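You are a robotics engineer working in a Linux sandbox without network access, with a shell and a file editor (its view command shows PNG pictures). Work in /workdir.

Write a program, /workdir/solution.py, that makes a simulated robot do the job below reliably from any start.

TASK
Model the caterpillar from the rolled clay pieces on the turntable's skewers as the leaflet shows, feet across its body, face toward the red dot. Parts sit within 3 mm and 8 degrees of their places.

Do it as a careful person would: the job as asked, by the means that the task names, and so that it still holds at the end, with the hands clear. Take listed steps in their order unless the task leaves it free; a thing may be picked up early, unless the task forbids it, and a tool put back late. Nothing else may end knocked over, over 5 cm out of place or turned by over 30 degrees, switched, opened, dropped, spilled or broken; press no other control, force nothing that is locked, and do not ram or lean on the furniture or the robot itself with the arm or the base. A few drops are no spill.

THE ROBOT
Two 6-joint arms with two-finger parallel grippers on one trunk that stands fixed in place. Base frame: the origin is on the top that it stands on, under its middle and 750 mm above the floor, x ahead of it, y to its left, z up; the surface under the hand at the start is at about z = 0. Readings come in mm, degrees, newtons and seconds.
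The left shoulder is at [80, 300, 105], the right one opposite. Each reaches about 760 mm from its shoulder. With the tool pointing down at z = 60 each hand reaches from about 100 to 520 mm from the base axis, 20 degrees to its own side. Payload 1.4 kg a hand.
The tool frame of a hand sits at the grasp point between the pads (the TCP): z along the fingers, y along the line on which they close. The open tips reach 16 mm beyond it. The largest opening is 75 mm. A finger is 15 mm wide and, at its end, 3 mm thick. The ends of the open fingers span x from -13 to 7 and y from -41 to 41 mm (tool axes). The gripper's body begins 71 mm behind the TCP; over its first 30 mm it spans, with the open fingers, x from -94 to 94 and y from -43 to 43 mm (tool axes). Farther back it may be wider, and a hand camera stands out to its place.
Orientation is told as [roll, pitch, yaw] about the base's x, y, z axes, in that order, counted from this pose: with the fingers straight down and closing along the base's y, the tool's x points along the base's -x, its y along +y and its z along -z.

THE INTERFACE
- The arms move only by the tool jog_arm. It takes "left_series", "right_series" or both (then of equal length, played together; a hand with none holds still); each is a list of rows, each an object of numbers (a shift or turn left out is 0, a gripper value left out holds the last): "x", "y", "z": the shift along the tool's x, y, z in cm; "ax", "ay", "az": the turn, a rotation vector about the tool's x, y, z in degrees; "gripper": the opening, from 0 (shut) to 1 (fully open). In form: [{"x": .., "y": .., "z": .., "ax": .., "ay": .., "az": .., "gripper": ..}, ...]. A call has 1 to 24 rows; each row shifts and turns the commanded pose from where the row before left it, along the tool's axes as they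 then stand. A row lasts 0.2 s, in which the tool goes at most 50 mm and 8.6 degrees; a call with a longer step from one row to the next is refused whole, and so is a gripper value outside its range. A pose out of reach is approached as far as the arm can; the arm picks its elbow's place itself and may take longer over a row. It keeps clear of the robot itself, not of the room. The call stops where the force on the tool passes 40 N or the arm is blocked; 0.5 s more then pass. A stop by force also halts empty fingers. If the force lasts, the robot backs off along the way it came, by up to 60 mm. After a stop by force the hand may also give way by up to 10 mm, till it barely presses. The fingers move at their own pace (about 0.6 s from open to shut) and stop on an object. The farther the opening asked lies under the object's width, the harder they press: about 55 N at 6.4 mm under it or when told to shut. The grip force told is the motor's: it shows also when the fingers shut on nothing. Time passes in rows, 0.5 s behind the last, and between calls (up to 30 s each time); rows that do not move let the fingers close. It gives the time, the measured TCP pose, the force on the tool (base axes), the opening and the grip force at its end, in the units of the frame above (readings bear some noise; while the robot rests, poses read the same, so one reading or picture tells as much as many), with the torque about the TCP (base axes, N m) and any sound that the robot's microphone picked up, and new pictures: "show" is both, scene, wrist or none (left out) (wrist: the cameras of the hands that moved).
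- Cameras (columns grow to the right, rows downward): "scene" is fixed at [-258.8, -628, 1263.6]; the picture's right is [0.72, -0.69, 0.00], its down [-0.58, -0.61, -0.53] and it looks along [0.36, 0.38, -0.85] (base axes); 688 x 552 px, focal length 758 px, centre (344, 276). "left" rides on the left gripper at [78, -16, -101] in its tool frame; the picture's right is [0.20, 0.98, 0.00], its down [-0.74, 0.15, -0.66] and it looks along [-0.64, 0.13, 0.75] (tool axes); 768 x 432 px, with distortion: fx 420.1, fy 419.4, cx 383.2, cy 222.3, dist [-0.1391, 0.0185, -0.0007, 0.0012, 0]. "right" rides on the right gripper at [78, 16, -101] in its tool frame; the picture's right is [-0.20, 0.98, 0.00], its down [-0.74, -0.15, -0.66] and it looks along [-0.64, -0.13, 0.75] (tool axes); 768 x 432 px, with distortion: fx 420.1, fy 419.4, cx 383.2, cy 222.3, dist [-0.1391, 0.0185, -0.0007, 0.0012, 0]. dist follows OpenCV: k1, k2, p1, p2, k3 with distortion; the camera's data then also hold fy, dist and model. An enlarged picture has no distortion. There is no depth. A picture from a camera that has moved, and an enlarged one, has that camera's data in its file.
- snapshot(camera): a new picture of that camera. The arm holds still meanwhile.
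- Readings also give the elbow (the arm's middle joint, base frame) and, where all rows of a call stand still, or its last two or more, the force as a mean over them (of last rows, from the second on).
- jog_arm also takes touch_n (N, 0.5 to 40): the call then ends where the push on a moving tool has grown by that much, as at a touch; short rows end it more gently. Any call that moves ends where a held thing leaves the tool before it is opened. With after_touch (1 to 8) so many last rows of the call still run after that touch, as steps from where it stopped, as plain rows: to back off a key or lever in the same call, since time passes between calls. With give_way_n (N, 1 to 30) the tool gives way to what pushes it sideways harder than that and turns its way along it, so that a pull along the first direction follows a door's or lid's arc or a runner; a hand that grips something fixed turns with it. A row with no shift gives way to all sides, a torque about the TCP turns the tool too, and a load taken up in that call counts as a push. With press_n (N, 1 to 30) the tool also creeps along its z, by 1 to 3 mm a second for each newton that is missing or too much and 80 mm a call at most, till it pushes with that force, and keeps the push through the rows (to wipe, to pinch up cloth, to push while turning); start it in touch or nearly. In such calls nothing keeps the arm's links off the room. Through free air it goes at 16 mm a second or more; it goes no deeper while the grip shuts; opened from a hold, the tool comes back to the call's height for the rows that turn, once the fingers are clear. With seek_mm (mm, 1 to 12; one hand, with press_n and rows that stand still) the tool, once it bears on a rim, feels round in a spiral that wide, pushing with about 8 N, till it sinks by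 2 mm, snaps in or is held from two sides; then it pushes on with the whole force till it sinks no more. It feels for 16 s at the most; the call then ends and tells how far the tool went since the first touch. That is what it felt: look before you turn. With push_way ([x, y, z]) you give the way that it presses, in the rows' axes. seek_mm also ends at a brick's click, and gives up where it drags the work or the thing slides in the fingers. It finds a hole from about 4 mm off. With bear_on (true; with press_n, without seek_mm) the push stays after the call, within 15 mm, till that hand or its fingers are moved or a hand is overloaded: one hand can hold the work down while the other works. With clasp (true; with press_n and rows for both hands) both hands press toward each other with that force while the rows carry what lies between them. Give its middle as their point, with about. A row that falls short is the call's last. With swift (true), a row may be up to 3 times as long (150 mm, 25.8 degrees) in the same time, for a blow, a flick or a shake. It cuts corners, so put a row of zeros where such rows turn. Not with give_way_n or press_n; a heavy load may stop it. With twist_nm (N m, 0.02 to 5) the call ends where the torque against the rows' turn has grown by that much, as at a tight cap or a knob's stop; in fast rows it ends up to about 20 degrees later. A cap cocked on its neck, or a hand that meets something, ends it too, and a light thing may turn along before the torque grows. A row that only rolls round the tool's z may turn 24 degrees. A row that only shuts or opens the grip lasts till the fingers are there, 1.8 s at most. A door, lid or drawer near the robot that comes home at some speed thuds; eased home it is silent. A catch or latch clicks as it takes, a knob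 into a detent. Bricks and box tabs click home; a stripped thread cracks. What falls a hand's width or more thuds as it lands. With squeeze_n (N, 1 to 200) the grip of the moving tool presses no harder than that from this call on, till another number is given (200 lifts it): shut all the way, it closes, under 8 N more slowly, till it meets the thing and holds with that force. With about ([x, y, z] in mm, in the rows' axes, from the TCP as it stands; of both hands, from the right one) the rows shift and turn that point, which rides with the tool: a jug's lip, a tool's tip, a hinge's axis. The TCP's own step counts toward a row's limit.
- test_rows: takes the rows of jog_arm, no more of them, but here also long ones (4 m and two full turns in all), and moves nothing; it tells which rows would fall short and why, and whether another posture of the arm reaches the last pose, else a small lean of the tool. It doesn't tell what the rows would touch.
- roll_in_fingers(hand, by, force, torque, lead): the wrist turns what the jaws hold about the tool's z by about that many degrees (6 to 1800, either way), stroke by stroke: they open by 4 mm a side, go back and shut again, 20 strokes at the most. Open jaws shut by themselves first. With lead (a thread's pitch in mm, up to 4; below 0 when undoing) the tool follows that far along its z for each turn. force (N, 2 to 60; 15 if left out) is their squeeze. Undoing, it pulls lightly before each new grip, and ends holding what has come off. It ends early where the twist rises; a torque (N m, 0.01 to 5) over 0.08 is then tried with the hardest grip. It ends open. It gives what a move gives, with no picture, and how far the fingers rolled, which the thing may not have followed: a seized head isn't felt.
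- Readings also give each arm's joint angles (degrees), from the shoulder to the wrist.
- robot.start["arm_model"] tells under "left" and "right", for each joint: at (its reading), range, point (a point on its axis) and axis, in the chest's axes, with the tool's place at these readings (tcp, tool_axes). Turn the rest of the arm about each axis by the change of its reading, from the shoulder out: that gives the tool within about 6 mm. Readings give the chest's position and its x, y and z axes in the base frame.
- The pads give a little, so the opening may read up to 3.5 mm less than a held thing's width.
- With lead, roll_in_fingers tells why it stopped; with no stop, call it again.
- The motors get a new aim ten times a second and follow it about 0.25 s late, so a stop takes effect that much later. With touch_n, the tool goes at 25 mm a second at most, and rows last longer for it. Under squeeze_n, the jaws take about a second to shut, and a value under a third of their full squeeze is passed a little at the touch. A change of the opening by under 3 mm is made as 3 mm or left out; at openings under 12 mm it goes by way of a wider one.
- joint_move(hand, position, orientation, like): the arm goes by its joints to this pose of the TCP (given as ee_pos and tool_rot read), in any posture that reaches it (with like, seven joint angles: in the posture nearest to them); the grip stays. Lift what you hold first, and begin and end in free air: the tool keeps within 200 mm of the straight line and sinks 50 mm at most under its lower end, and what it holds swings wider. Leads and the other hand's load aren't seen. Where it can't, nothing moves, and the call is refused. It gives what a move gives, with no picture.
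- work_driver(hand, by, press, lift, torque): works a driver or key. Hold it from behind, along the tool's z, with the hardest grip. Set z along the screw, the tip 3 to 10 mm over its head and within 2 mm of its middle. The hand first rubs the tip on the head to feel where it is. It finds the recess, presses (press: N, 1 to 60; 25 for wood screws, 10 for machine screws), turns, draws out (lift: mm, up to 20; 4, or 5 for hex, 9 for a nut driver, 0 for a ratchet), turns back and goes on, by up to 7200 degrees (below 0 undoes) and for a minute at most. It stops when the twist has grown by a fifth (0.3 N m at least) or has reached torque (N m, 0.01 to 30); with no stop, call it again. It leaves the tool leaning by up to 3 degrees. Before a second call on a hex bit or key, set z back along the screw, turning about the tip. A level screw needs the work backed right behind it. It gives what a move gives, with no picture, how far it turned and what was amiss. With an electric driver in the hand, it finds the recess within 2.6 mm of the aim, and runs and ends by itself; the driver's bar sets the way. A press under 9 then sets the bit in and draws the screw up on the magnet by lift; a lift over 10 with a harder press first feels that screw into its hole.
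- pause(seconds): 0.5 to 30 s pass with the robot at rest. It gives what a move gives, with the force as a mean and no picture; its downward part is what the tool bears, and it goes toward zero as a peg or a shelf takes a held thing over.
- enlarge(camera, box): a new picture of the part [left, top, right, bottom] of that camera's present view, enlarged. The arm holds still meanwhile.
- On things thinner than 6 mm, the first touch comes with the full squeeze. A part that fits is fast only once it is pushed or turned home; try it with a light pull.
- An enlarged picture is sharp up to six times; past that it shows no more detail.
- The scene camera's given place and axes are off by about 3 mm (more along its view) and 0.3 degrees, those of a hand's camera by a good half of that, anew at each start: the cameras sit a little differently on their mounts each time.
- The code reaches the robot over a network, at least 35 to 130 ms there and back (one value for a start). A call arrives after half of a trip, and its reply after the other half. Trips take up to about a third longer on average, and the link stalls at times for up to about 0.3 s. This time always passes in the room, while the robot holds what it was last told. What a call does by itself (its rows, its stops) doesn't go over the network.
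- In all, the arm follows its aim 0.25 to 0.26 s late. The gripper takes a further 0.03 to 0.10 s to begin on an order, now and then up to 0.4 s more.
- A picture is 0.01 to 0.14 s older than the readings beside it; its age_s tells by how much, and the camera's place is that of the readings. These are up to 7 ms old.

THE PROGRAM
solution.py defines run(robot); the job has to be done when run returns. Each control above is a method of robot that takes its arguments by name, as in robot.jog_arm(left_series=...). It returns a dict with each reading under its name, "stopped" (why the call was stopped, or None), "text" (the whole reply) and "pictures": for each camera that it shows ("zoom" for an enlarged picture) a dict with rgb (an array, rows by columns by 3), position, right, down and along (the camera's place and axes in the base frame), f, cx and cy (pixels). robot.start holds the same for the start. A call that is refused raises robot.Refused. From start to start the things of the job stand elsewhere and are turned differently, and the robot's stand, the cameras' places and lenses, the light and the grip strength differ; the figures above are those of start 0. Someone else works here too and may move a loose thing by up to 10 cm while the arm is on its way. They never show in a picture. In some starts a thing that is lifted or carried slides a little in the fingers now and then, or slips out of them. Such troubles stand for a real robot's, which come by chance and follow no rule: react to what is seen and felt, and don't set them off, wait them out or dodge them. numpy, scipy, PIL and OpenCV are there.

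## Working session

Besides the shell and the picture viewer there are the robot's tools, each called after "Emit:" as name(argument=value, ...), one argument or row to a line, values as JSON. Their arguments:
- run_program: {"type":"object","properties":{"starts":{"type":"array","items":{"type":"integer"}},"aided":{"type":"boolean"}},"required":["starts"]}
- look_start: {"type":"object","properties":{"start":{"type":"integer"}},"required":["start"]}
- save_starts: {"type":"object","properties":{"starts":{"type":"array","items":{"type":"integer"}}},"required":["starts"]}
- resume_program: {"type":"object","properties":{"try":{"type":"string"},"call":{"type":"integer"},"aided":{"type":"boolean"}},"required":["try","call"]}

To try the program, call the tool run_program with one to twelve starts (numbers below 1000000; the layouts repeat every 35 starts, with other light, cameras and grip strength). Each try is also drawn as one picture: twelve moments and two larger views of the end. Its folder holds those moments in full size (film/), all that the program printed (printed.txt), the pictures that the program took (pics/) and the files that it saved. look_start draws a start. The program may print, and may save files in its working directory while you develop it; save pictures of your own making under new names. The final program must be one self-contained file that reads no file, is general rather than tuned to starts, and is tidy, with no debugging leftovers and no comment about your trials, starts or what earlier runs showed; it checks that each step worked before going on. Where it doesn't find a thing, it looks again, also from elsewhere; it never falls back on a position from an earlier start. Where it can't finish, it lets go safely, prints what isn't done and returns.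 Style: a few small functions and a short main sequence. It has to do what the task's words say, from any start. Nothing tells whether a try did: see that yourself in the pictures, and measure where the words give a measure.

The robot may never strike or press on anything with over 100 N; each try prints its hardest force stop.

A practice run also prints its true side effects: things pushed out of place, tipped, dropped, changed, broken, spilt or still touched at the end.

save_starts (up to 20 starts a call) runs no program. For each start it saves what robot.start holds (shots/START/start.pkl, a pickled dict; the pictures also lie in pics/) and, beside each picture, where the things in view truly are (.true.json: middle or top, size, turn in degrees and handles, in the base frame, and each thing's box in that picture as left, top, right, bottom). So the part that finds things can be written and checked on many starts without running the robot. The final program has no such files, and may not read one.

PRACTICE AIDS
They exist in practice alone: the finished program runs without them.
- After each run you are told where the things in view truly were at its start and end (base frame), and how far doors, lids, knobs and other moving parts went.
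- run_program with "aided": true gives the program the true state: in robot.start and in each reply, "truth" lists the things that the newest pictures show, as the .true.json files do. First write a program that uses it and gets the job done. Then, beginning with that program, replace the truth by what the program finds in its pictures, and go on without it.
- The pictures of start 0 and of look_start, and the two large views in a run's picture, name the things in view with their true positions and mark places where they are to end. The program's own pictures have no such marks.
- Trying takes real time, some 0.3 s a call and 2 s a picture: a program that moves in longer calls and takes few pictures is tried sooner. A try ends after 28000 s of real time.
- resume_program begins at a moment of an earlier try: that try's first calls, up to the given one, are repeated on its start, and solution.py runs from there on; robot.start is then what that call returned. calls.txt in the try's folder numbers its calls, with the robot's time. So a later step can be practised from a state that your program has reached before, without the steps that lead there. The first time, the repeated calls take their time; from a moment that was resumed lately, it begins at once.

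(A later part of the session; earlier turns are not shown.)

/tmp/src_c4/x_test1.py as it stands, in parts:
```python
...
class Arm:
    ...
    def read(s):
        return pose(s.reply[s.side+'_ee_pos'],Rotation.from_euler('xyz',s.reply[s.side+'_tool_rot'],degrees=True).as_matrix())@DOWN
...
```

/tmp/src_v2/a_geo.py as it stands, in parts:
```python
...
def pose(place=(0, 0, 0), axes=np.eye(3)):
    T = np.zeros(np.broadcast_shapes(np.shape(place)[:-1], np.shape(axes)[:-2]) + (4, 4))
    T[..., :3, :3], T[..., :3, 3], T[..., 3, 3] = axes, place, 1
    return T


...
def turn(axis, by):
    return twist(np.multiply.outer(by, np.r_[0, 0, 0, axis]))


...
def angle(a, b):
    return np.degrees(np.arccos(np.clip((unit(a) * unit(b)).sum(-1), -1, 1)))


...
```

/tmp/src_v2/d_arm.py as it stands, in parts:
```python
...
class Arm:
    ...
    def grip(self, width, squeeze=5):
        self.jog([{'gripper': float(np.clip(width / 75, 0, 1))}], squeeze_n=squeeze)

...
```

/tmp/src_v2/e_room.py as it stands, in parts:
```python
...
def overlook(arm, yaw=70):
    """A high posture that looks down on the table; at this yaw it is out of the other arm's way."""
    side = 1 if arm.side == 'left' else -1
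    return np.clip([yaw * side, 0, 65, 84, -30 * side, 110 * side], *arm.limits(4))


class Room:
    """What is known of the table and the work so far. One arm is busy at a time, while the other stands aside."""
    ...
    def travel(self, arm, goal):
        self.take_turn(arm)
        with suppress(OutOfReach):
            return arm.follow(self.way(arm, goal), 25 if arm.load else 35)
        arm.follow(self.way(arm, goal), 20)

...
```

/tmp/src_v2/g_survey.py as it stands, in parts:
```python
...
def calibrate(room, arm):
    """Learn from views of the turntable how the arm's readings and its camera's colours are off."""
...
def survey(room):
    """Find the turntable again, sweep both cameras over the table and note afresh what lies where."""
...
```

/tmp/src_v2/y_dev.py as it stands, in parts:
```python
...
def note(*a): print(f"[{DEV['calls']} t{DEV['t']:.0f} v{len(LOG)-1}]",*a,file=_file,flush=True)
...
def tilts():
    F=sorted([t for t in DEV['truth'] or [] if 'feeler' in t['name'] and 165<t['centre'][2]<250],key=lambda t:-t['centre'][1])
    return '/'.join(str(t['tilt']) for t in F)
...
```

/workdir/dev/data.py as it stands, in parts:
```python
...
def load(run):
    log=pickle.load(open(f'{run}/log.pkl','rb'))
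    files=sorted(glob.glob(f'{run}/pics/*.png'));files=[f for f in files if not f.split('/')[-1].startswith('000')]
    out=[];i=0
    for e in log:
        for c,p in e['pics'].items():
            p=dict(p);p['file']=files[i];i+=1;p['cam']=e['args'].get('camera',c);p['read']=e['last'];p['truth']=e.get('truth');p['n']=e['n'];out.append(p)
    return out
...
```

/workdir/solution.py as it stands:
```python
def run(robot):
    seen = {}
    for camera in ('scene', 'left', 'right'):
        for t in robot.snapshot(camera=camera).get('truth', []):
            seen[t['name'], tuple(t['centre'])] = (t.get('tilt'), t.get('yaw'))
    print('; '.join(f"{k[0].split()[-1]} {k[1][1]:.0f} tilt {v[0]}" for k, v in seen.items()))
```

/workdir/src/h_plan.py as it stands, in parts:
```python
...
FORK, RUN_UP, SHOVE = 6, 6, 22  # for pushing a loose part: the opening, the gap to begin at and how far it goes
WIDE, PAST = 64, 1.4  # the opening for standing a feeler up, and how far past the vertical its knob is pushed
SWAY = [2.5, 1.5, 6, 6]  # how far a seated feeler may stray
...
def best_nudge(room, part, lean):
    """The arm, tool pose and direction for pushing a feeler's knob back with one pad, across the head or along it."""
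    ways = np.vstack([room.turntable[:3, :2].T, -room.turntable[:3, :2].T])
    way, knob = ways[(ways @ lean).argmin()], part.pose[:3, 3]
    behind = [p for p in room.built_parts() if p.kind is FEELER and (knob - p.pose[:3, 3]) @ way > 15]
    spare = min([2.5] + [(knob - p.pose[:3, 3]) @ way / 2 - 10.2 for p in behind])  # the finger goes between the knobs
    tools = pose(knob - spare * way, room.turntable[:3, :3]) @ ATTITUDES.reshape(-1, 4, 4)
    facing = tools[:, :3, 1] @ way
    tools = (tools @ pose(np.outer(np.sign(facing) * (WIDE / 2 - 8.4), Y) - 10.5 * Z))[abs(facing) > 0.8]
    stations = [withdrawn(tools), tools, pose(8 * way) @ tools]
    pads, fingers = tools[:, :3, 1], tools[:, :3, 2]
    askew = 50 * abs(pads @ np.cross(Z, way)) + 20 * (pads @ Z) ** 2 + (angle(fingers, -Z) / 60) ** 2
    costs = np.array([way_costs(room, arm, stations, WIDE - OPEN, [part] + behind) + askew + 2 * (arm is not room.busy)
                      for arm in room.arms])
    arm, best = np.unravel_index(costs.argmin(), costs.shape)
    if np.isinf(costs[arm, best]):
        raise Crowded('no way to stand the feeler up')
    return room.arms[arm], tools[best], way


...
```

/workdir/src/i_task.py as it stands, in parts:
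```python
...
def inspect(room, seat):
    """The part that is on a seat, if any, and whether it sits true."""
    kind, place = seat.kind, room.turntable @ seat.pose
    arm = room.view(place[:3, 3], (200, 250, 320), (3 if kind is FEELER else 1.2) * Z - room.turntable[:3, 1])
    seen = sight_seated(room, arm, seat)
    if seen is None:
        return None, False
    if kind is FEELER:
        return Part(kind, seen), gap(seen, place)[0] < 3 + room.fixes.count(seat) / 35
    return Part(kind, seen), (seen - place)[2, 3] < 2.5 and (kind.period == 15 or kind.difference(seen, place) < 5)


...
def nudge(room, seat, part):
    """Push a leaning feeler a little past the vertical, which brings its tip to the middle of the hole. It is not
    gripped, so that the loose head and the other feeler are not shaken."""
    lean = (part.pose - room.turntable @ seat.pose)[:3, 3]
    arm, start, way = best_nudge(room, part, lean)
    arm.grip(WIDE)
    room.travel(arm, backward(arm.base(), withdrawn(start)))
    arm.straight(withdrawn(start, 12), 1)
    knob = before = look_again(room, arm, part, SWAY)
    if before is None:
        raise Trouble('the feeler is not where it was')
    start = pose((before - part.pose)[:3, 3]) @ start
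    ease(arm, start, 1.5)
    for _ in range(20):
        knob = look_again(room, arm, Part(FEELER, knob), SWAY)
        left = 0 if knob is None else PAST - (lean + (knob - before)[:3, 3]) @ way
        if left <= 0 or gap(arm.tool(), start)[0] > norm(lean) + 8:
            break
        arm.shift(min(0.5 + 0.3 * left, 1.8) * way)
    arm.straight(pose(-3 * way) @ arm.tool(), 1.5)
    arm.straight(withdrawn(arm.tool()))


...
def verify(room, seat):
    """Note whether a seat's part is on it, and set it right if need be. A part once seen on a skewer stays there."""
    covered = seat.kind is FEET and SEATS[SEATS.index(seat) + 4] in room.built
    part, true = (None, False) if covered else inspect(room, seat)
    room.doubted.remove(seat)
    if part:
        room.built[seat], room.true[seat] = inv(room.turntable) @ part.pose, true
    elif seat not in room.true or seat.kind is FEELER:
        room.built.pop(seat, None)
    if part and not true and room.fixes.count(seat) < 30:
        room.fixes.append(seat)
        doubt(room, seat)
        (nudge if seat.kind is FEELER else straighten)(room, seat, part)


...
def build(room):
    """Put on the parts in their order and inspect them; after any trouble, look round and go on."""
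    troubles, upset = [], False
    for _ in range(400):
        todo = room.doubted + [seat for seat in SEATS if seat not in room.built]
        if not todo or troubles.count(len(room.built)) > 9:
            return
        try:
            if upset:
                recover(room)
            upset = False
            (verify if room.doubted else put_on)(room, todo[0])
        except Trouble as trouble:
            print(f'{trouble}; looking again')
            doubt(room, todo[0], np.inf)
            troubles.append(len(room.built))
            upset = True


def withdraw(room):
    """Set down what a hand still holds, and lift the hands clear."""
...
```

Emit:
resume_program(
  try="057_start214",
  call=2127,
  aided=true,
)

```text
start 214: the program ran to its end; ended at 2703 s after 3 calls; force stops 0; side effects: none; picture: runs/058_start214/film.png
truly, at the start (base frame, mm): modelling turntable middle [372.0, -39.0, 74.0], turned -90.0 degrees; pair of clay feet middle [164.0, 263.0, 7.0], turned -164.0 degrees; grey clay ball middle [480.0, 333.0, 34.0], turned -129.0 degrees; pair of clay feet middle [199.0, 208.0, 17.0], turned -69.0 degrees; red clay ball middle [355.0, 351.0, 32.0], turned 154.0 degrees; yellow clay bobble middle [164.0, -318.0, 9.0], turned 137.0 degrees; cream clay ball middle [383.0, 183.0, 29.0], turned 158.0 degrees; yellow clay bobble middle [287.0, -280.0, 19.0], turned 59.0 degrees; pair of clay feet middle [220.0, 354.0, 17.0], turned 115.0 degrees; brown clay ball middle [371.0, 292.0, 25.0], turned -45.0 degrees; yellow clay bobble middle [227.0, -405.0, 19.0], turned -177.0 degrees; blue clay collar middle [300.0, -436.0, 16.0], turned 153.0 degrees; green clay head middle [431.0, -289.0, 35.0], turned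 147.0 degrees; red clay feeler middle [185.0, -142.0, 23.0], turned 155.0 degrees; red clay feeler middle [242.0, -306.0, 16.0], turned -92.0 degrees; caterpillar ware board middle [352.0, -39.0, 12.0], turned -90.0 degrees
truly, at the end (base frame, mm): modelling turntable middle [372.0, -39.0, 74.0], turned -90.0 degrees; grey clay ball middle [369.0, 19.0, 83.0], turned 148.0 degrees; pair of clay feet middle [374.0, -76.0, 53.0], turned -90.0 degrees; red clay ball middle [378.0, -30.0, 81.0], turned 21.0 degrees; yellow clay bobble middle [378.0, -31.0, 112.0], turned -132.0 degrees; pair of clay feet middle [368.0, 20.0, 53.0], turned -90.0 degrees; cream clay ball middle [374.0, -75.0, 78.0], turned -104.0 degrees; pair of clay feet middle [378.0, -31.0, 53.0], turned 86.0 degrees; yellow clay bobble middle [374.0, -75.0, 105.0], turned -164.0 degrees; blue clay collar middle [368.0, 20.0, 112.0], turned 161.0 degrees; green clay head middle [368.0, 20.0, 143.0], turned -92.0 degrees; red clay feeler middle [368.0, 9.0, 174.0], turned -134.0 degrees; red clay feeler middle [366.0, 32.0, 174.0], turned 13.0 degrees; caterpillar ware board middle [352.0, -39.0, 12.0], turned -90.0 degrees; caterpillar leaflet middle [620.0, -70.0, 133.0], turned -90.0 degrees
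turntable -39 tilt 0; ball 19 tilt 0; ball -30 tilt 0; bobble -31 tilt 0; feet 20 tilt 0; ball -75 tilt 0; feet -31 tilt 0; ball -114 tilt 0; collar 20 tilt 1; head 20 tilt 1; feeler 9 tilt 7; feeler 32 tilt 5; board -39 tilt 0; leaflet -70 tilt 0; feet -76 tilt 0; bobble -75 tilt 0
```

```bash
cd /workdir && cp final_v2.py solution.py && python3 - <<'EOF'
import glob,json,cv2,numpy as np
d='/workdir/runs/057_start214'
num=lambda p:int(p.split('/')[-1].split('_')[0])
P=[p for p in sorted(glob.glob(d+'/pics/*_zoom.png'),key=num) if num(p)>1100]
F=[json.load(open(p[:-3]+'json')) for p in P]
Q=[p for p,f,g in zip(P[1:],F[1:],F) if 1200<g['f'] and 780<f['f']<870]
Q=[P[P.index(q)-1] for q in Q]
ims=[]
for p in Q:
    im=cv2.imread(p)[0:432,168:600];im=cv2.resize(im,(206,206),interpolation=cv2.INTER_AREA);cv2.putText(im,str(num(p)),(3,14),0,.5,(255,0,0),2);ims.append(im)
cols=9;ims+=[np.zeros_like(ims[0])]*(-len(ims)%cols)
cv2.imwrite('/workdir/viz/m.png',np.vstack([np.hstack(ims[i:i+cols]) for i in range(0,len(ims),cols)]));print(len(Q))
EOF
grep -h NUDGED runs/054_start192/dev.txt runs/054_start208/dev.txt | cut -c1-200
```

```text
38
[775 t1128 v243] NUDGED x+ l-30/0 -0.3:-4.5,1.3 0.2:-4.1,1.1 1.4:-3.3,0.6 2.2:-3.2,0.6 5.3:-2.2,0.5 7.5:-0.1,0.5 8.7:1.1,0.6 9.6:2.0,0.2 1
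[802 t1161 v254] NUDGED x+ l-30/0 0.7:-4.7,-2.2 1.7:-4.0,-2.6 3.0:-3.4,-2.8 4.5:-2.3,-3.2 7.0:0.2,-3.5 6.9:0.1,-3.3 8.2:1.5,-3.5 7
[830 t1192 v264] NUDGED y+ l40/-8 0.1:-3.1,-0.9 1.8:-3.2,-1.0 3.7:-2.3,-0.3 5.2:-0.8,-1.0 6.6:0.6,-0.4 7.7:1.6,0.4 1
[866 t1231 v276] NUDGED x+ l-30/0 -0.1:-4.3,1.5 0.7:-3.6,1.2 1.8:-3.3,1.5 3.1:-3.3,1.1 6.1:-1.5,0.8 7.6:-0.0,0.8 8.4:0.8,1.1 9.8:2.0,1.0 2
[1038 t1545 v322] NUDGED x+ l-30/0 0.2:-5.3,-1.9 1.4:-5.0,-2.1 2.4:-4.3,-2.5 4.7:-3.3,-3.0 5.9:-2.2,-3.5 7.8:-0.4,-3.5 9.8:1.7,-3.7 7/0
[1074 t1584 v335] NUDGED y+ l40/-8 -0.1:-3.4,-0.5 0.5:-3.2,-0.3 1.6:-3.2,-0.5 3.0:-2.8,-0.2 6.2:1.0,0.9 5.8:0.1,5.3 6.3:0.5,5.3 7.1:1.3,5.5 7.8:2.0,5.8 10/0
[1108 t1623 v348] NUDGED x+ l-30/0 -0.3:-5.2,1.9 1.1:-3.9,1.4 1.6:-3.8,1.1 4.1:-3.5,1.3 5.6:-2.1,0.8 8.4:0.5,1.0 9.2:1.3,-1.3 9.2:1.1,-3.5 10.3:2.3,-3.6 7/0
[1138 t1656 v359] NUDGED y+ l40/-8 -0.3:-4.0,-1.8 1.1:-3.5,-1.5 2.9:-3.3,-1.9 4.8:-1.3,-1.4 6.0:-0.1,-1.5 7.0:0.8,-0.2 7.9:1.7,-0.3 2/0
[831 t1232 v257] NUDGED x+ r-40/0 0.1:-4.3,-0.1 2.0:-4.1,0.1 4.7:-2.5,-0.1 6.4:-0.8,-0.3 7.0:-0.2,-0.3 8.5:1.4,3.3 8.6:1.5,3.9 7
[871 t1280 v268] NUDGED y- r-40/0 0.5:-3.4,0.9 2.2:-3.2,0.6 4.1:-2.6,0.5 6.1:-0.7,0.7 6.5:-0.2,0.6 7.9:1.2,0.7 8.3:1.5,0.8 2
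[992 t1477 v308] NUDGED y- r-40/0 0.0:-4.3,0.1 1.3:-3.7,0.1 1.9:-3.6,0.2 3.6:-3.1,-0.1 5.6:-1.1,-0.2 7.1:0.8,-0.5 8.6:1.8,-0.6 12/2
[1036 t1534 v326] NUDGED x+ r-40/0 0.7:-4.5,4.1 1.2:-4.5,4.1 1.7:-4.8,4.1 3.6:-3.7,4.0 6.0:-1.2,4.1 7.7:0.5,4.0 8.2:1.0,4.1 8.4:1.3,3.6 9.4:2.2,3.7 8/2
[1067 t1575 v338] NUDGED y- r-30/-8 0.3:-3.3,2.0 0.8:-3.3,2.3 2.7:-3.4,2.1 4.1:-2.2,2.0 6.4:-0.0,1.4 7.1:0.5,1.9 7.3:0.8,2.2 8.6:2.2,2.3 8/2
[1103 t1621 v349] NUDGED x- r-50/0 -0.6:-3.0,2.5 0.5:-2.7,2.8 2.4:-2.2,3.2 3.6:-1.0,3.3 5.7:1.0,3.5 5.9:1.2,3.7 6.9:2.3,3.7 8/3
[1130 t1657 v359] NUDGED y+ r-40/0 -0.2:-3.4,1.0 1.3:-2.9,0.7 1.7:-3.0,0.7 4.2:-2.4,0.5 6.1:-0.5,0.7 8.5:2.0,1.1 3/3
--
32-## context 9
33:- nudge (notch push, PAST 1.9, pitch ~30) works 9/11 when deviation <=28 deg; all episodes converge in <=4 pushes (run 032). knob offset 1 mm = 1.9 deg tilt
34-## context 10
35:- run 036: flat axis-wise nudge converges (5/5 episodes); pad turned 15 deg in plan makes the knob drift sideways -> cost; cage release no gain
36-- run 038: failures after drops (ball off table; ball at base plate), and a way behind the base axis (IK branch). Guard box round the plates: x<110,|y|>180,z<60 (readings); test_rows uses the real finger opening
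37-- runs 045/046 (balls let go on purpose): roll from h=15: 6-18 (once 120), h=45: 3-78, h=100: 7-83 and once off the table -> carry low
```

View /workdir/viz/m.png

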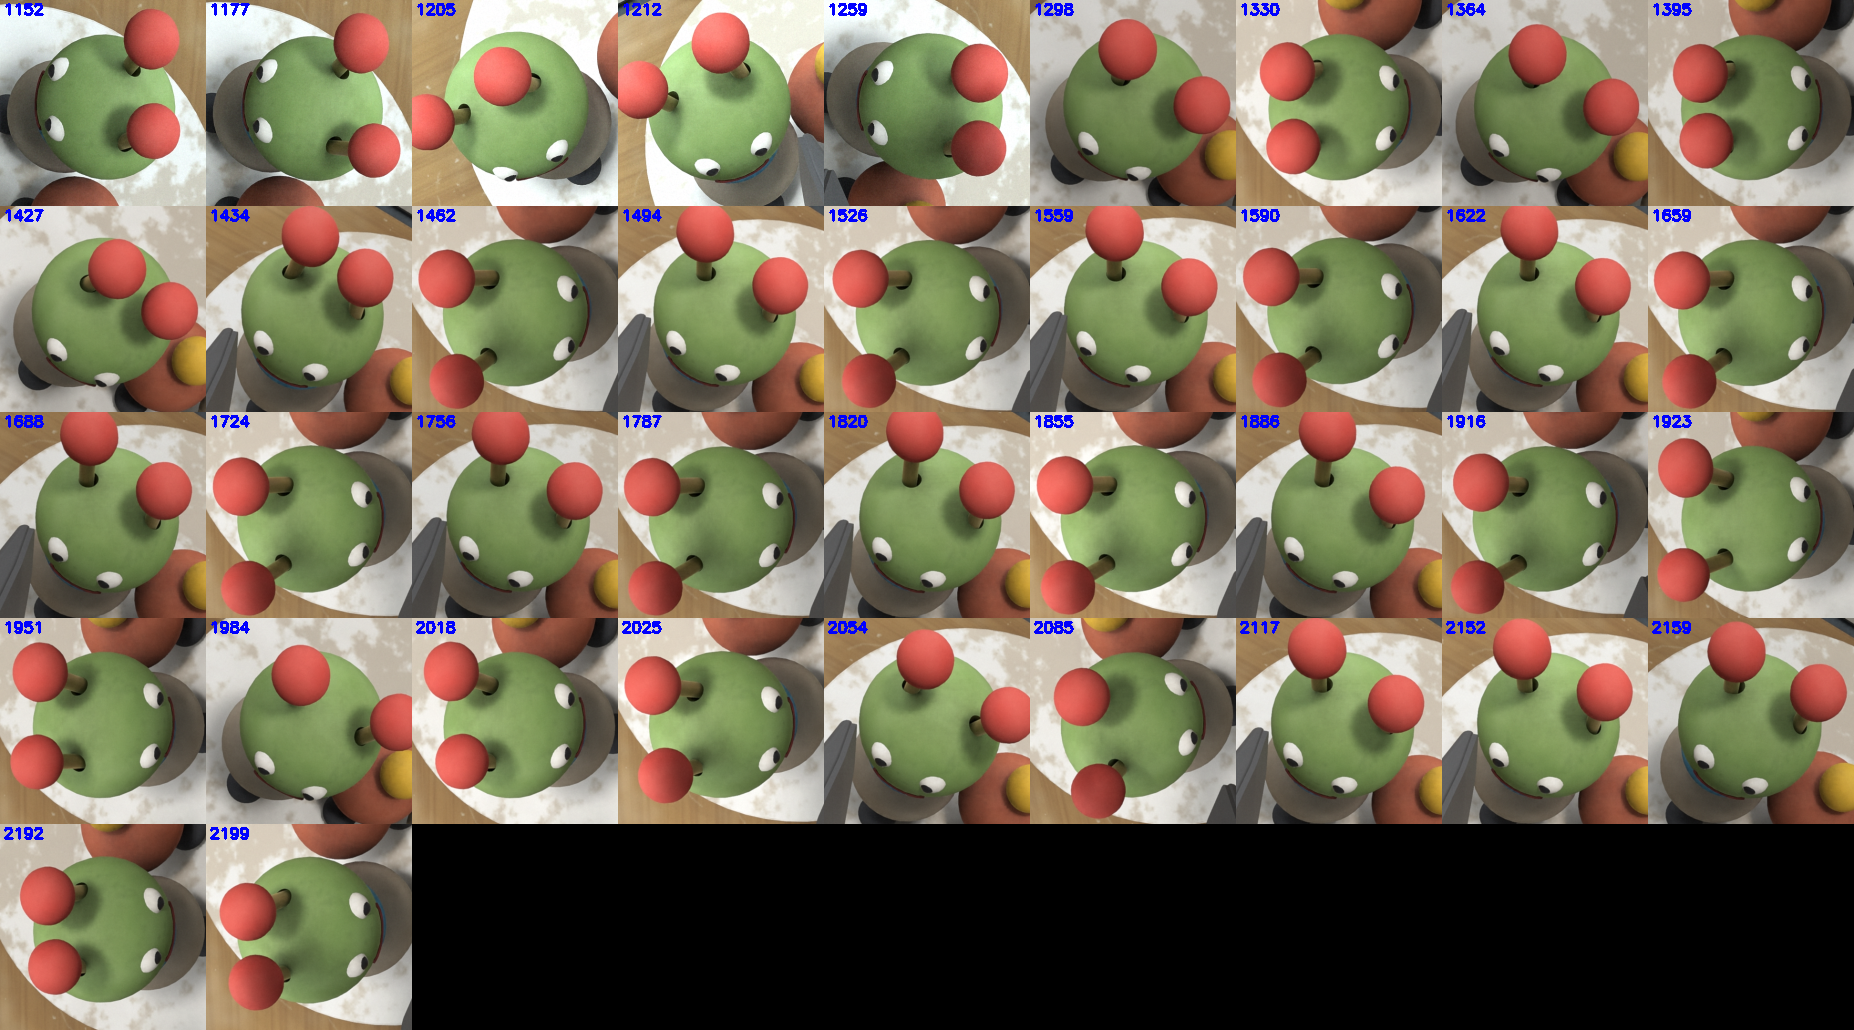

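```bash
cd /workdir && cat > /tmp/nud.py <<'EOF'
import glob,re,numpy as np
rows=[]
for f in sorted(glob.glob('/workdir/runs/0[3-9]*/dev.txt')):
    run=f.split('/')[-2]
    if int(run[:3])<36: continue
    L=open(f).read().split('\n')
    for i,l in enumerate(L):
        if 'NUDGED' not in l: continue
        w=l.split('NUDGED')[1].split()
        st=[tuple(map(float,re.split('[:,]',x))) for x in w[2:] if x.count(':')==1]
        nxt=next((m for m in L[i+1:i+14] if 'inspect feeler' in m and '[' in m.split('inspect feeler')[1]),None)
        if not nxt or len(st)<2: continue
        v=list(map(float,nxt.split('inspect feeler')[1].split('[')[1].split(']')[0].split()))
        way=np.eye(2)['xy'.index(w[0][0])]*(1 if w[0][1]=='+' else -1);side=np.array([-way[1],way[0]])
        rows.append(dict(run=run,dir=w[0],att=w[1],a0=st[0][1],l0=st[0][2],a1=st[-1][1],l1=st[-1][2],ea=np.dot(v[:2],way),el=np.dot(v[:2],side),ok=np.hypot(*v[:2])<3,st=st))
def show(name,key):
    G={}
    for r in rows: G.setdefault(key(r),[]).append(r['ok'])
    print(name,' '.join(f'{k}:{sum(v)}/{len(v)}' for k,v in sorted(G.items())))
if __name__=='__main__':
    print(len(rows),np.mean([r['ok'] for r in rows]))
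    show('dir',lambda r:r['dir']);show('a1',lambda r:round(r['a1']*2.5)/2.5);show('|l0|',lambda r:min(int(abs(r['l0'])),3));show('|l1|',lambda r:min(int(abs(r['l1'])),3))
    show('pitch',lambda r:r['att'][1:].split('/')[0]);show('slant',lambda r:r['att'].split('/')[1])
    show('mode',lambda r:'ok' if r['ok'] else 'side' if abs(r['el'])>abs(r['ea']) else 'over' if r['ea']>0 else 'back')
    for d in('x+','x-','y+','y-'):
        R=[r for r in rows if r['dir']==d]
        print(d,' '.join(f"({r['l0']:.1f}>{r['ea']:.0f},{r['el']:.0f})" for r in sorted(R,key=lambda r:r['l0']))[:1500])
EOF
python3 /tmp/nud.py; awk '{print $1,$3}' runs/057_start214/calls.txt | sed -n '1,3p'; grep -c . runs/057_start214/calls.txt
```

```text
249 0.3253012048192771
dir x+:18/63 x-:16/61 y+:36/78 y-:11/47
a1 1.6:42/129 2.0:22/53 2.4:16/49 2.8:1/10 3.2:0/3 3.6:0/1 4.8:0/3 5.2:0/1
|l0| 0:26/64 1:42/98 2:12/48 3:1/39
|l1| 0:28/41 1:22/40 2:20/55 3:11/113
pitch -19:4/10 -20:0/1 -29:1/4 -30:21/58 -40:33/114 -50:12/26 -60:2/6 -70:1/2 19:0/4 30:0/3 40:3/12 50:3/6 60:1/2 70:0/1
slant -16:5/10 -8:11/30 0:62/193 16:0/8 8:3/8
mode back:0/7 ok:81/81 over:0/9 side:0/152
x+ (-4.2>2,-3) (-3.7>0,-4) (-3.5>2,-4) (-3.4>2,-3) (-3.2>3,-4) (-3.2>0,-4) (-3.2>1,-4) (-3.1>2,-4) (-3.0>1,-3) (-2.8>0,-4) (-2.6>1,-4) (-2.5>0,-4) (-2.4>2,-4) (-2.2>2,-4) (-2.2>1,-3) (-1.9>1,-4) (-1.8>0,-2) (-1.8>1,-2) (-1.7>2,-4) (-1.7>0,-3) (-1.6>2,-3) (-1.5>3,-4) (-1.5>5,-4) (-1.4>2,-2) (-1.3>1,-2) (-1.1>2,-2) (-1.1>1,-2) (-0.8>2,-2) (-0.8>2,-2) (-0.7>1,-2) (-0.1>1,4) (0.2>1,3) (0.5>3,1) (0.7>1,-3) (0.9>1,-4) (1.0>1,-4) (1.1>1,0) (1.2>1,-4) (1.2>0,-3) (1.3>-4,-3) (1.4>2,4) (1.4>2,0) (1.5>3,3) (1.5>2,-4) (1.5>1,2) (1.6>2,-4) (1.7>1,2) (1.9>1,-4) (1.9>0,-4) (1.9>1,-4) (2.1>1,1) (2.3>1,2) (2.4>1,2) (2.6>1,2) (3.0>1,4) (3.1>1,4) (3.4>1,4) (3.7>0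,3) (3.7>2,4) (3.9>2,3) (4.0>1,3) (4.1>2,4) (4.4>1,4)
x- (-4.9>2,-3) (-3.8>1,-4) (-3.7>1,-4) (-3.3>2,-4) (-3.2>1,-4) (-3.1>1,-4) (-3.0>5,-3) (-2.9>1,-4) (-2.8>2,-2) (-2.6>1,-4) (-2.5>0,-4) (-2.4>0,4) (-2.4>2,-4) (-2.3>2,-2) (-2.2>0,-2) (-2.0>-5,-2) (-1.9>2,0) (-1.9>2,-0) (-1.8>2,4) (-1.7>0,-2) (-1.4>1,-2) (-1.0>1,4) (-0.9>1,4) (-0.8>1,4) (-0.8>1,-3) (-0.4>3,-4) (-0.4>2,-4) (-0.2>0,-3) (0.2>1,4) (0.3>-2,-4) (0.3>1,1) (0.5>1,-4) (0.5>2,2) (0.5>0,2) (0.6>1,2) (0.7>5,1) (0.8>1,3) (0.9>1,0) (1.0>0,4) (1.1>4,2) (1.4>-5,2) (1.4>5,3) (1.4>3,4) (1.4>3,4) (1.4>0,2) (1.5>0,2) (1.7>1,4) (1.8>1,2) (1.8>1,2) (1.9>1,3) (1.9>-4,1) (1.9>1,4) (2.0>1,4) (2.1>0,4) (2.5>1,4) (2.7>1,4) (2.9>2,4) (3.0>1,4) (3.1>2,4) (3.2>1,4) (3.3>1,3)
y+ (-3.6>1,-3) (-2.9>1,-3) (-2.6>1,-3) (-2.4>1,-4) (-2.4>1,-5) (-2.3>2,-5) (-2.0>-2,-2) (-1.9>1,-2) (-1.8>1,-2) (-1.8>2,-0) (-1.7>2,2) (-1.7>-0,5) (-1.5>1,5) (-1.4>1,-4) (-1.3>1,5) (-1.2>1,-2) (-1.2>2,-2) (-1.2>1,-1) (-1.1>1,-0) (-1.1>1,-0) (-1.1>2,-2) (-1.1>2,-2) (-1.0>1,-2) (-1.0>1,-2) (-1.0>1,-1) (-0.9>1,-2) (-0.9>2,5) (-0.8>2,-2) (-0.7>2,-2) (-0.5>0,5) (-0.5>1,5) (-0.5>2,5) (-0.2>-4,1) (-0.2>2,-2) (-0.2>1,2) (-0.2>1,-0) (-0.2>1,5) (-0.1>2,-1) (-0.0>1,-6) (0.0>1,5) (0.4>2,1) (0.6>2,-1) (0.6>1,1) (0.7>1,3) (0.9>1,-4) (0.9>1,1) (1.0>1,-0) (1.0>1,-6) (1.0>1,2) (1.1>1,-6) (1.1>1,-0) (1.2>1,-6) (1.2>1,3) (1.3>1,-3) (1.3>-4,3) (1.3>2,0) (1.4>0,5) (1.5>-3,2) (1.5>0,2) (1.6>3,1) (1.6>1,5) (1.7>2,-3) (1.8>2,-5) (1.8>1,2) (1.8>2,4) (1.9>2,5) (1.9>1,4) (2.2>1,2) (2.3>3,5) (2.3>1,2) (2.3>2,1) (2.4>2,1) (2.6>1,5) (2.7>1,3) (3.2>-3,1) (3.2>1,5) (3.4>1,5) (5.8>1,5)
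y- (-3.5>2,-5) (-3.4>1,-5) (-2.8>1,-3) (-2.5>2,-2) (-2.4>2,-2) (-2.2>2,-2) (-2.1>4,-1) (-2.0>2,3) (-1.8>-0,3) (-1.8>1,-2) (-1.7>2,4) (-1.6>2,-2) (-1.4>2,5) (-1.3>1,-2) (-1.2>2,5) (-1.1>2,3) (-1.1>1,4) (-0.6>2,-3) (-0.4>2,3) (-0.4>1,3) (-0.4>3,3) (-0.3>2,5) (-0.2>2,-5) (0.0>2,-5) (0.0>0,2) (0.1>1,0) (0.1>1,1) (0.3>2,-5) (0.3>1,2) (0.4>1,0) (0.6>1,2) (0.7>1,-3) (0.7>0,5) (0.9>2,2) (0.9>0,5) (0.9>1,1) (1.0>1,5) (1.1>2,3) (1.9>3,-6) (2.0>2,3) (2.1>2,5) (2.1>1,2) (2.5>2,3) (2.6>2,3) (3.2>2,3) (3.3>1,3) (4.4>1,3)
1 s
2 s
3 s
2128
```

```bash
cd /workdir && cat > /tmp/nud2.py <<'EOF'
exec(open('/tmp/nud.py').read().split("if __name__")[0])
pairs=[(p,r) for p,r in zip(rows,rows[1:]) if p['run']==r['run'] and not p['ok'] and abs(p['el'])>abs(p['ea']) and p['dir'][0]!=r['dir'][0] and abs(abs(r['a0'])-abs(p['el']))<0.3]
print(len(pairs))
def tab(name,key,val,data):
    G={}
    for d in data: G.setdefault(key(d),[]).append(val(d))
    print(name,' '.join(f'{k}:{np.mean(v):.2f}({len(v)})' for k,v in sorted(G.items())))
tab('next ok by prev a1',lambda d:round(d[0]['a1']*2.5)/2.5,lambda d:d[1]['ok'],pairs)
tab('next ok by prev ea',lambda d:round(d[0]['ea']*2)/2,lambda d:d[1]['ok'],pairs)
for ax in 'xy':
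  for sg in '+-': tab(f' prev {ax}{sg} by ea',lambda d:round(d[0]['ea']*1.5)/1.5//.01/100,lambda d:d[1]['ok'],[d for d in pairs if d[0]['dir']==ax+sg])
tab('ea by a1',lambda r:round(r['a1']*2.5)/2.5,lambda r:r['ea'],[r for r in rows if r['ea']>-1])
tab('over by a1',lambda r:round(r['a1']*2.5)/2.5,lambda r:r['ea']>2.7,rows)
# what the first axis did during the next push
def flip(d):
    p,r=d;way=np.eye(2)['xy'.index(p['dir'][0])]*(1 if p['dir'][1]=='+' else -1);w=np.eye(2)['xy'.index(r['dir'][0])]*(1 if r['dir'][1]=='+' else -1)
    return r['el']*np.dot([-w[1],w[0]],way)
for lo,hi in((-1,.5),(.5,1),(1,1.5),(1.5,2),(2,2.5),(2.5,4)):
    print(lo,hi,sorted(round(flip(d)) for d in pairs if lo<=d[0]['ea']<hi))
EOF
python3 /tmp/nud2.py
```

```text
64
next ok by prev a1 1.6:0.35(37) 2.0:0.44(9) 2.4:0.31(13) 2.8:0.00(4) 3.2:0.00(1)
next ok by prev ea 0.0:0.00(2) 0.5:0.17(6) 1.0:0.40(20) 1.5:0.48(23) 2.0:0.14(7) 2.5:0.00(3) 3.0:0.00(3)
 prev x+ by ea 0.0:0.00(2) 0.66:0.75(4) 1.33:0.62(8) 1.99:0.50(2) 2.66:0.00(1)
 prev x- by ea 0.0:0.00(1) 0.66:0.00(4) 1.33:0.43(7) 1.99:0.00(6) 2.66:0.00(1) 3.33:0.00(1)
 prev y+ by ea 0.66:0.00(4) 1.33:0.57(7) 1.99:0.00(2)
 prev y- by ea 1.33:0.33(9) 1.99:0.67(3) 2.66:0.00(2)
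ea by a1 1.6:1.05(122) 2.0:1.30(51) 2.4:1.60(48) 2.8:2.31(10) 3.2:3.57(3) 3.6:3.60(1) 4.8:4.60(3) 5.2:5.00(1)
over by a1 1.6:0.00(129) 2.0:0.02(53) 2.4:0.06(49) 2.8:0.30(10) 3.2:1.00(3) 3.6:1.00(1) 4.8:1.00(3) 5.2:1.00(1)
-1 0.5 [-5, -5, -5, -3]
0.5 1 [-5, -5, -5, -4, -4, -4, -4, -3, 0, 0, 0]
1 1.5 [-6, -6, -6, -5, -4, -4, -3, 0, 0, 1, 1, 1, 1, 2, 2, 2, 2, 3, 3, 4, 5]
1.5 2 [-4, -4, 2, 2, 2, 2, 2, 2, 2, 2, 2, 2, 3, 4, 4, 4]
2 2.5 [2, 2, 3, 3, 3, 4, 5]
2.5 4 [3, 3, 4, 4, 5]
```

```bash
cd /workdir && python3 - <<'EOF'
def sub(f,a,b):
    s=open(f).read();assert s.count(a)==1,(f,a,s.count(a));open(f,'w').write(s.replace(a,b))
sub('src/h_plan.py',"WIDE, PAST = 64, 1.4  # the opening for standing a feeler up, and how far past the vertical its knob is pushed",
 "WIDE, PAST = 64, (1.1, 2.1)  # the opening for standing a feeler up, and how far past the vertical its knob is pushed")
sub('src/h_plan.py',"(angle(fingers, -Z) / 60) ** 2\n","(angle(fingers, -Z) / 60) ** 2\n    askew += DICE.uniform(0, 1, len(tools))\n")
sub('src/i_task.py',"""gripped, so that the loose head and the other feeler are not shaken.\"\"\"
    lean = (part.pose - room.turntable @ seat.pose)[:3, 3]
""","""gripped, so that the loose head is not shaken, and no two pushes are alike, so that it cannot rock to and fro.\"\"\"
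    lean, past = (part.pose - room.turntable @ seat.pose)[:3, 3], DICE.uniform(*PAST)
""")
sub('src/i_task.py',"else PAST - (lean","else past - (lean")
sub('src/i_task.py',"room.fixes.count(seat) / 35","room.fixes.count(seat) / 80")
sub('src/i_task.py',"room.fixes.count(seat) < 30","room.fixes.count(seat) < 60")
sub('src/i_task.py',"for _ in range(400):","for _ in range(600):")
EOF
awk 'length>120{print FILENAME": "FNR}' src/[a-w]_*.py
cat > /tmp/h_nudge.py <<'EOF'

def _run(robot):
    global PAST
    room=Room(robot);room.built={s:s.pose for s in SEATS};room.true=dict.fromkeys(SEATS,True)
    room.turntable=pose([372,-39,46])@turn(Z,-90);room.leaflet=pose([512,-39,0])
    for arm in room.arms: arm.grip(WIDE);room.travel(arm,overlook(arm))
    for arm in room.arms: calibrate(room,arm)
    survey(room);keep=PAST
    for episode in range(14):
        room.fixes=[];room.doubted=SEATS[-3:][::-1];build(room)
        print(episode,[room.fixes.count(s) for s in SEATS[-3:]],tilts(),end='; ')
        seat=SEATS[-1-episode%2];way=room.turntable[:3,episode//2%2]*(-1)**(episode//4)
        PAST=(5,5)
        with suppress(Trouble):
            part=inspect(room,seat)[0];part.pose=pose((room.turntable@seat.pose)[:3,3]-way+0.5*(part.pose-room.turntable@seat.pose)[:3,3],part.pose[:3,:3]);note('UPSET');nudge(room,seat,part)
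        PAST=keep
    withdraw(room)
EOF
./mk.sh && cat /tmp/h_nudge.py >> solution.py; awk '$1>1490&&$1<1530{printf "%s:%s ",$1,substr($4,1,3)}' runs/057_start214/calls.txt
```

```text
1843 solution.py
1491:enl 1492:enl 1493:enl 1494:jog 1495:jog 1496:jog 1497:jog 1498:jog 1499:jog 1500:enl 1501:jog 1502:jog 1503:jog 1504:enl 1505:jog 1506:enl 1507:jog 1508:enl 1509:jog 1510:enl 1511:jog 1512:enl 1513:jog 1514:enl 1515:jog 1516:enl 1517:jog 1518:jog 1519:jog 1520:jog 1521:jog 1522:enl 1523:enl 1524:enl 1525:jog 1526:jog 1527:jog 1528:jog 1529:enl 
```

```bash
cd /workdir; ls; cat mk.sh; cat /tmp/h_nudge.py; wc -l src/*.py solution.py; diff -r src /tmp/src_v2
```

```text
dev
final_v1.py
final_v2.py
mk.sh
pics
runs
shots
solution.py
src
start0
viz
#!/bin/sh
cd /workdir
if [ "$1" = final ]; then cat src/[a-w]_*.py > solution.py; else cat src/[a-w]_*.py src/y_dev.py > solution.py; fi
python3 -c "import ast;ast.parse(open('solution.py').read())"; wc -l solution.py

def _run(robot):
    global PAST
    room=Room(robot);room.built={s:s.pose for s in SEATS};room.true=dict.fromkeys(SEATS,True)
    room.turntable=pose([372,-39,46])@turn(Z,-90);room.leaflet=pose([512,-39,0])
    for arm in room.arms: arm.grip(WIDE);room.travel(arm,overlook(arm))
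    for arm in room.arms: calibrate(room,arm)
    survey(room);keep=PAST
    for episode in range(14):
        room.fixes=[];room.doubted=SEATS[-3:][::-1];build(room)
        print(episode,[room.fixes.count(s) for s in SEATS[-3:]],tilts(),end='; ')
        seat=SEATS[-1-episode%2];way=room.turntable[:3,episode//2%2]*(-1)**(episode//4)
        PAST=(5,5)
        with suppress(Trouble):
            part=inspect(room,seat)[0];part.pose=pose((room.turntable@seat.pose)[:3,3]-way+0.5*(part.pose-room.turntable@seat.pose)[:3,3],part.pose[:3,:3]);note('UPSET');nudge(room,seat,part)
        PAST=keep
    withdraw(room)
   124 src/a_geo.py
   171 src/b_vision.py
   158 src/c_models.py
   180 src/d_arm.py
   189 src/e_room.py
    90 src/f_find.py
   189 src/g_survey.py
   224 src/h_plan.py
   411 src/i_task.py
   107 src/y_dev.py
  1860 solution.py
  3703 total
diff -r src/h_plan.py /tmp/src_v2/h_plan.py
9c9
< WIDE, PAST = 64, (1.1, 2.1)  # the opening for standing a feeler up, and how far past the vertical its knob is pushed
---
> WIDE, PAST = 64, 1.4  # the opening for standing a feeler up, and how far past the vertical its knob is pushed
201d200
<     askew += DICE.uniform(0, 1, len(tools))
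diff -r src/i_task.py /tmp/src_v2/i_task.py
264c264
<         return Part(kind, seen), gap(seen, place)[0] < 3 + room.fixes.count(seat) / 80
---
>         return Part(kind, seen), gap(seen, place)[0] < 3 + room.fixes.count(seat) / 35
283,284c283,284
<     gripped, so that the loose head is not shaken, and no two pushes are alike, so that it cannot rock to and fro."""
<     lean, past = (part.pose - room.turntable @ seat.pose)[:3, 3], DICE.uniform(*PAST)
---
>     gripped, so that the loose head and the other feeler are not shaken."""
>     lean = (part.pose - room.turntable @ seat.pose)[:3, 3]
296c296
<         left = 0 if knob is None else past - (lean + (knob - before)[:3, 3]) @ way
---
>         left = 0 if knob is None else PAST - (lean + (knob - before)[:3, 3]) @ way
325c325
<     if part and not true and room.fixes.count(seat) < 60:
---
>     if part and not true and room.fixes.count(seat) < 30:
372c372
<     for _ in range(600):
---
>     for _ in range(400):
```

Emit:
resume_program(
  try="057_start214",
  call=1524,
  aided=true,
)

```text
start 214: the program crashed; ended at 1995 s after 0 calls; force stops 0; side effects: none; picture: runs/059_start214/film.png
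truly, at the start (base frame, mm): modelling turntable middle [372.0, -39.0, 74.0], turned -90.0 degrees; pair of clay feet middle [164.0, 263.0, 7.0], turned -164.0 degrees; grey clay ball middle [480.0, 333.0, 34.0], turned -129.0 degrees; pair of clay feet middle [199.0, 208.0, 17.0], turned -69.0 degrees; red clay ball middle [355.0, 351.0, 32.0], turned 154.0 degrees; yellow clay bobble middle [164.0, -318.0, 9.0], turned 137.0 degrees; cream clay ball middle [383.0, 183.0, 29.0], turned 158.0 degrees; yellow clay bobble middle [287.0, -280.0, 19.0], turned 59.0 degrees; pair of clay feet middle [220.0, 354.0, 17.0], turned 115.0 degrees; brown clay ball middle [371.0, 292.0, 25.0], turned -45.0 degrees; yellow clay bobble middle [227.0, -405.0, 19.0], turned -177.0 degrees; blue clay collar middle [300.0, -436.0, 16.0], turned 153.0 degrees; green clay head middle [431.0, -289.0, 35.0], turned 147.0 degrees; red clay feeler middle [185.0, -142.0, 23.0], turned 155.0 degrees; red clay feeler middle [242.0, -306.0, 16.0], turned -92.0 degrees; caterpillar ware board middle [352.0, -39.0, 12.0], turned -90.0 degrees
truly, at the end (base frame, mm): modelling turntable middle [372.0, -39.0, 74.0], turned -90.0 degrees; grey clay ball middle [369.0, 19.0, 83.0], turned 148.0 degrees; pair of clay feet middle [374.0, -76.0, 53.0], turned -90.0 degrees; red clay ball middle [378.0, -30.0, 81.0], turned 21.0 degrees; yellow clay bobble middle [378.0, -31.0, 112.0], turned -132.0 degrees; pair of clay feet middle [368.0, 20.0, 53.0], turned -90.0 degrees; cream clay ball middle [374.0, -75.0, 78.0], turned -104.0 degrees; pair of clay feet middle [378.0, -31.0, 53.0], turned 86.0 degrees; brown clay ball middle [363.0, -114.0, 74.0], turned -165.0 degrees; blue clay collar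 middle [368.0, 20.0, 112.0], turned 161.0 degrees; green clay head middle [368.0, 20.0, 143.0], turned -92.0 degrees; red clay feeler middle [369.0, 7.0, 174.0], turned -138.0 degrees; red clay feeler middle [369.0, 35.0, 174.0], turned 16.0 degrees; caterpillar ware board middle [352.0, -39.0, 12.0], turned -90.0 degrees; caterpillar leaflet middle [620.0, -70.0, 133.0], turned -90.0 degrees
  try: _run(Spy(robot))
         ~~~~^^^^^^^^^^^^
  File "solution.py", line 1847, in _run
    room=Room(robot);room.built={s:s.pose for s in SEATS};room.true=dict.fromkeys(SEATS,True)
  File "solution.py", line 1767, in init
    def init(s,robot): _init(s,robot);DEV['room']=s
                       ~~~~~^^^^^^^^^
  File "solution.py", line 670, in __init__
    self.arms = [Arm(robot, side) for side in BASES]
                 ~~~^^^^^^^^^^^^^
  File "solution.py", line 494, in __init__
    self.lens = robot.start['pictures'][side]
                ~~~~~~~~~~~~~~~~~~~~~~~^^^^^^
KeyError: 'left'

Traceback (most recent call last):
  File "solution.py", line 1830, in run
    pickle.dump(LOG,open('log.pkl','wb'));print('built',len(DEV['room'].built),'t',DEV['t'],'calls',DEV['calls'],'pics',len(LOG))
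                                                            ^^^^^^^^^^^^^^^^^
AttributeError: 'NoneType' object has no attribute 'built'
```

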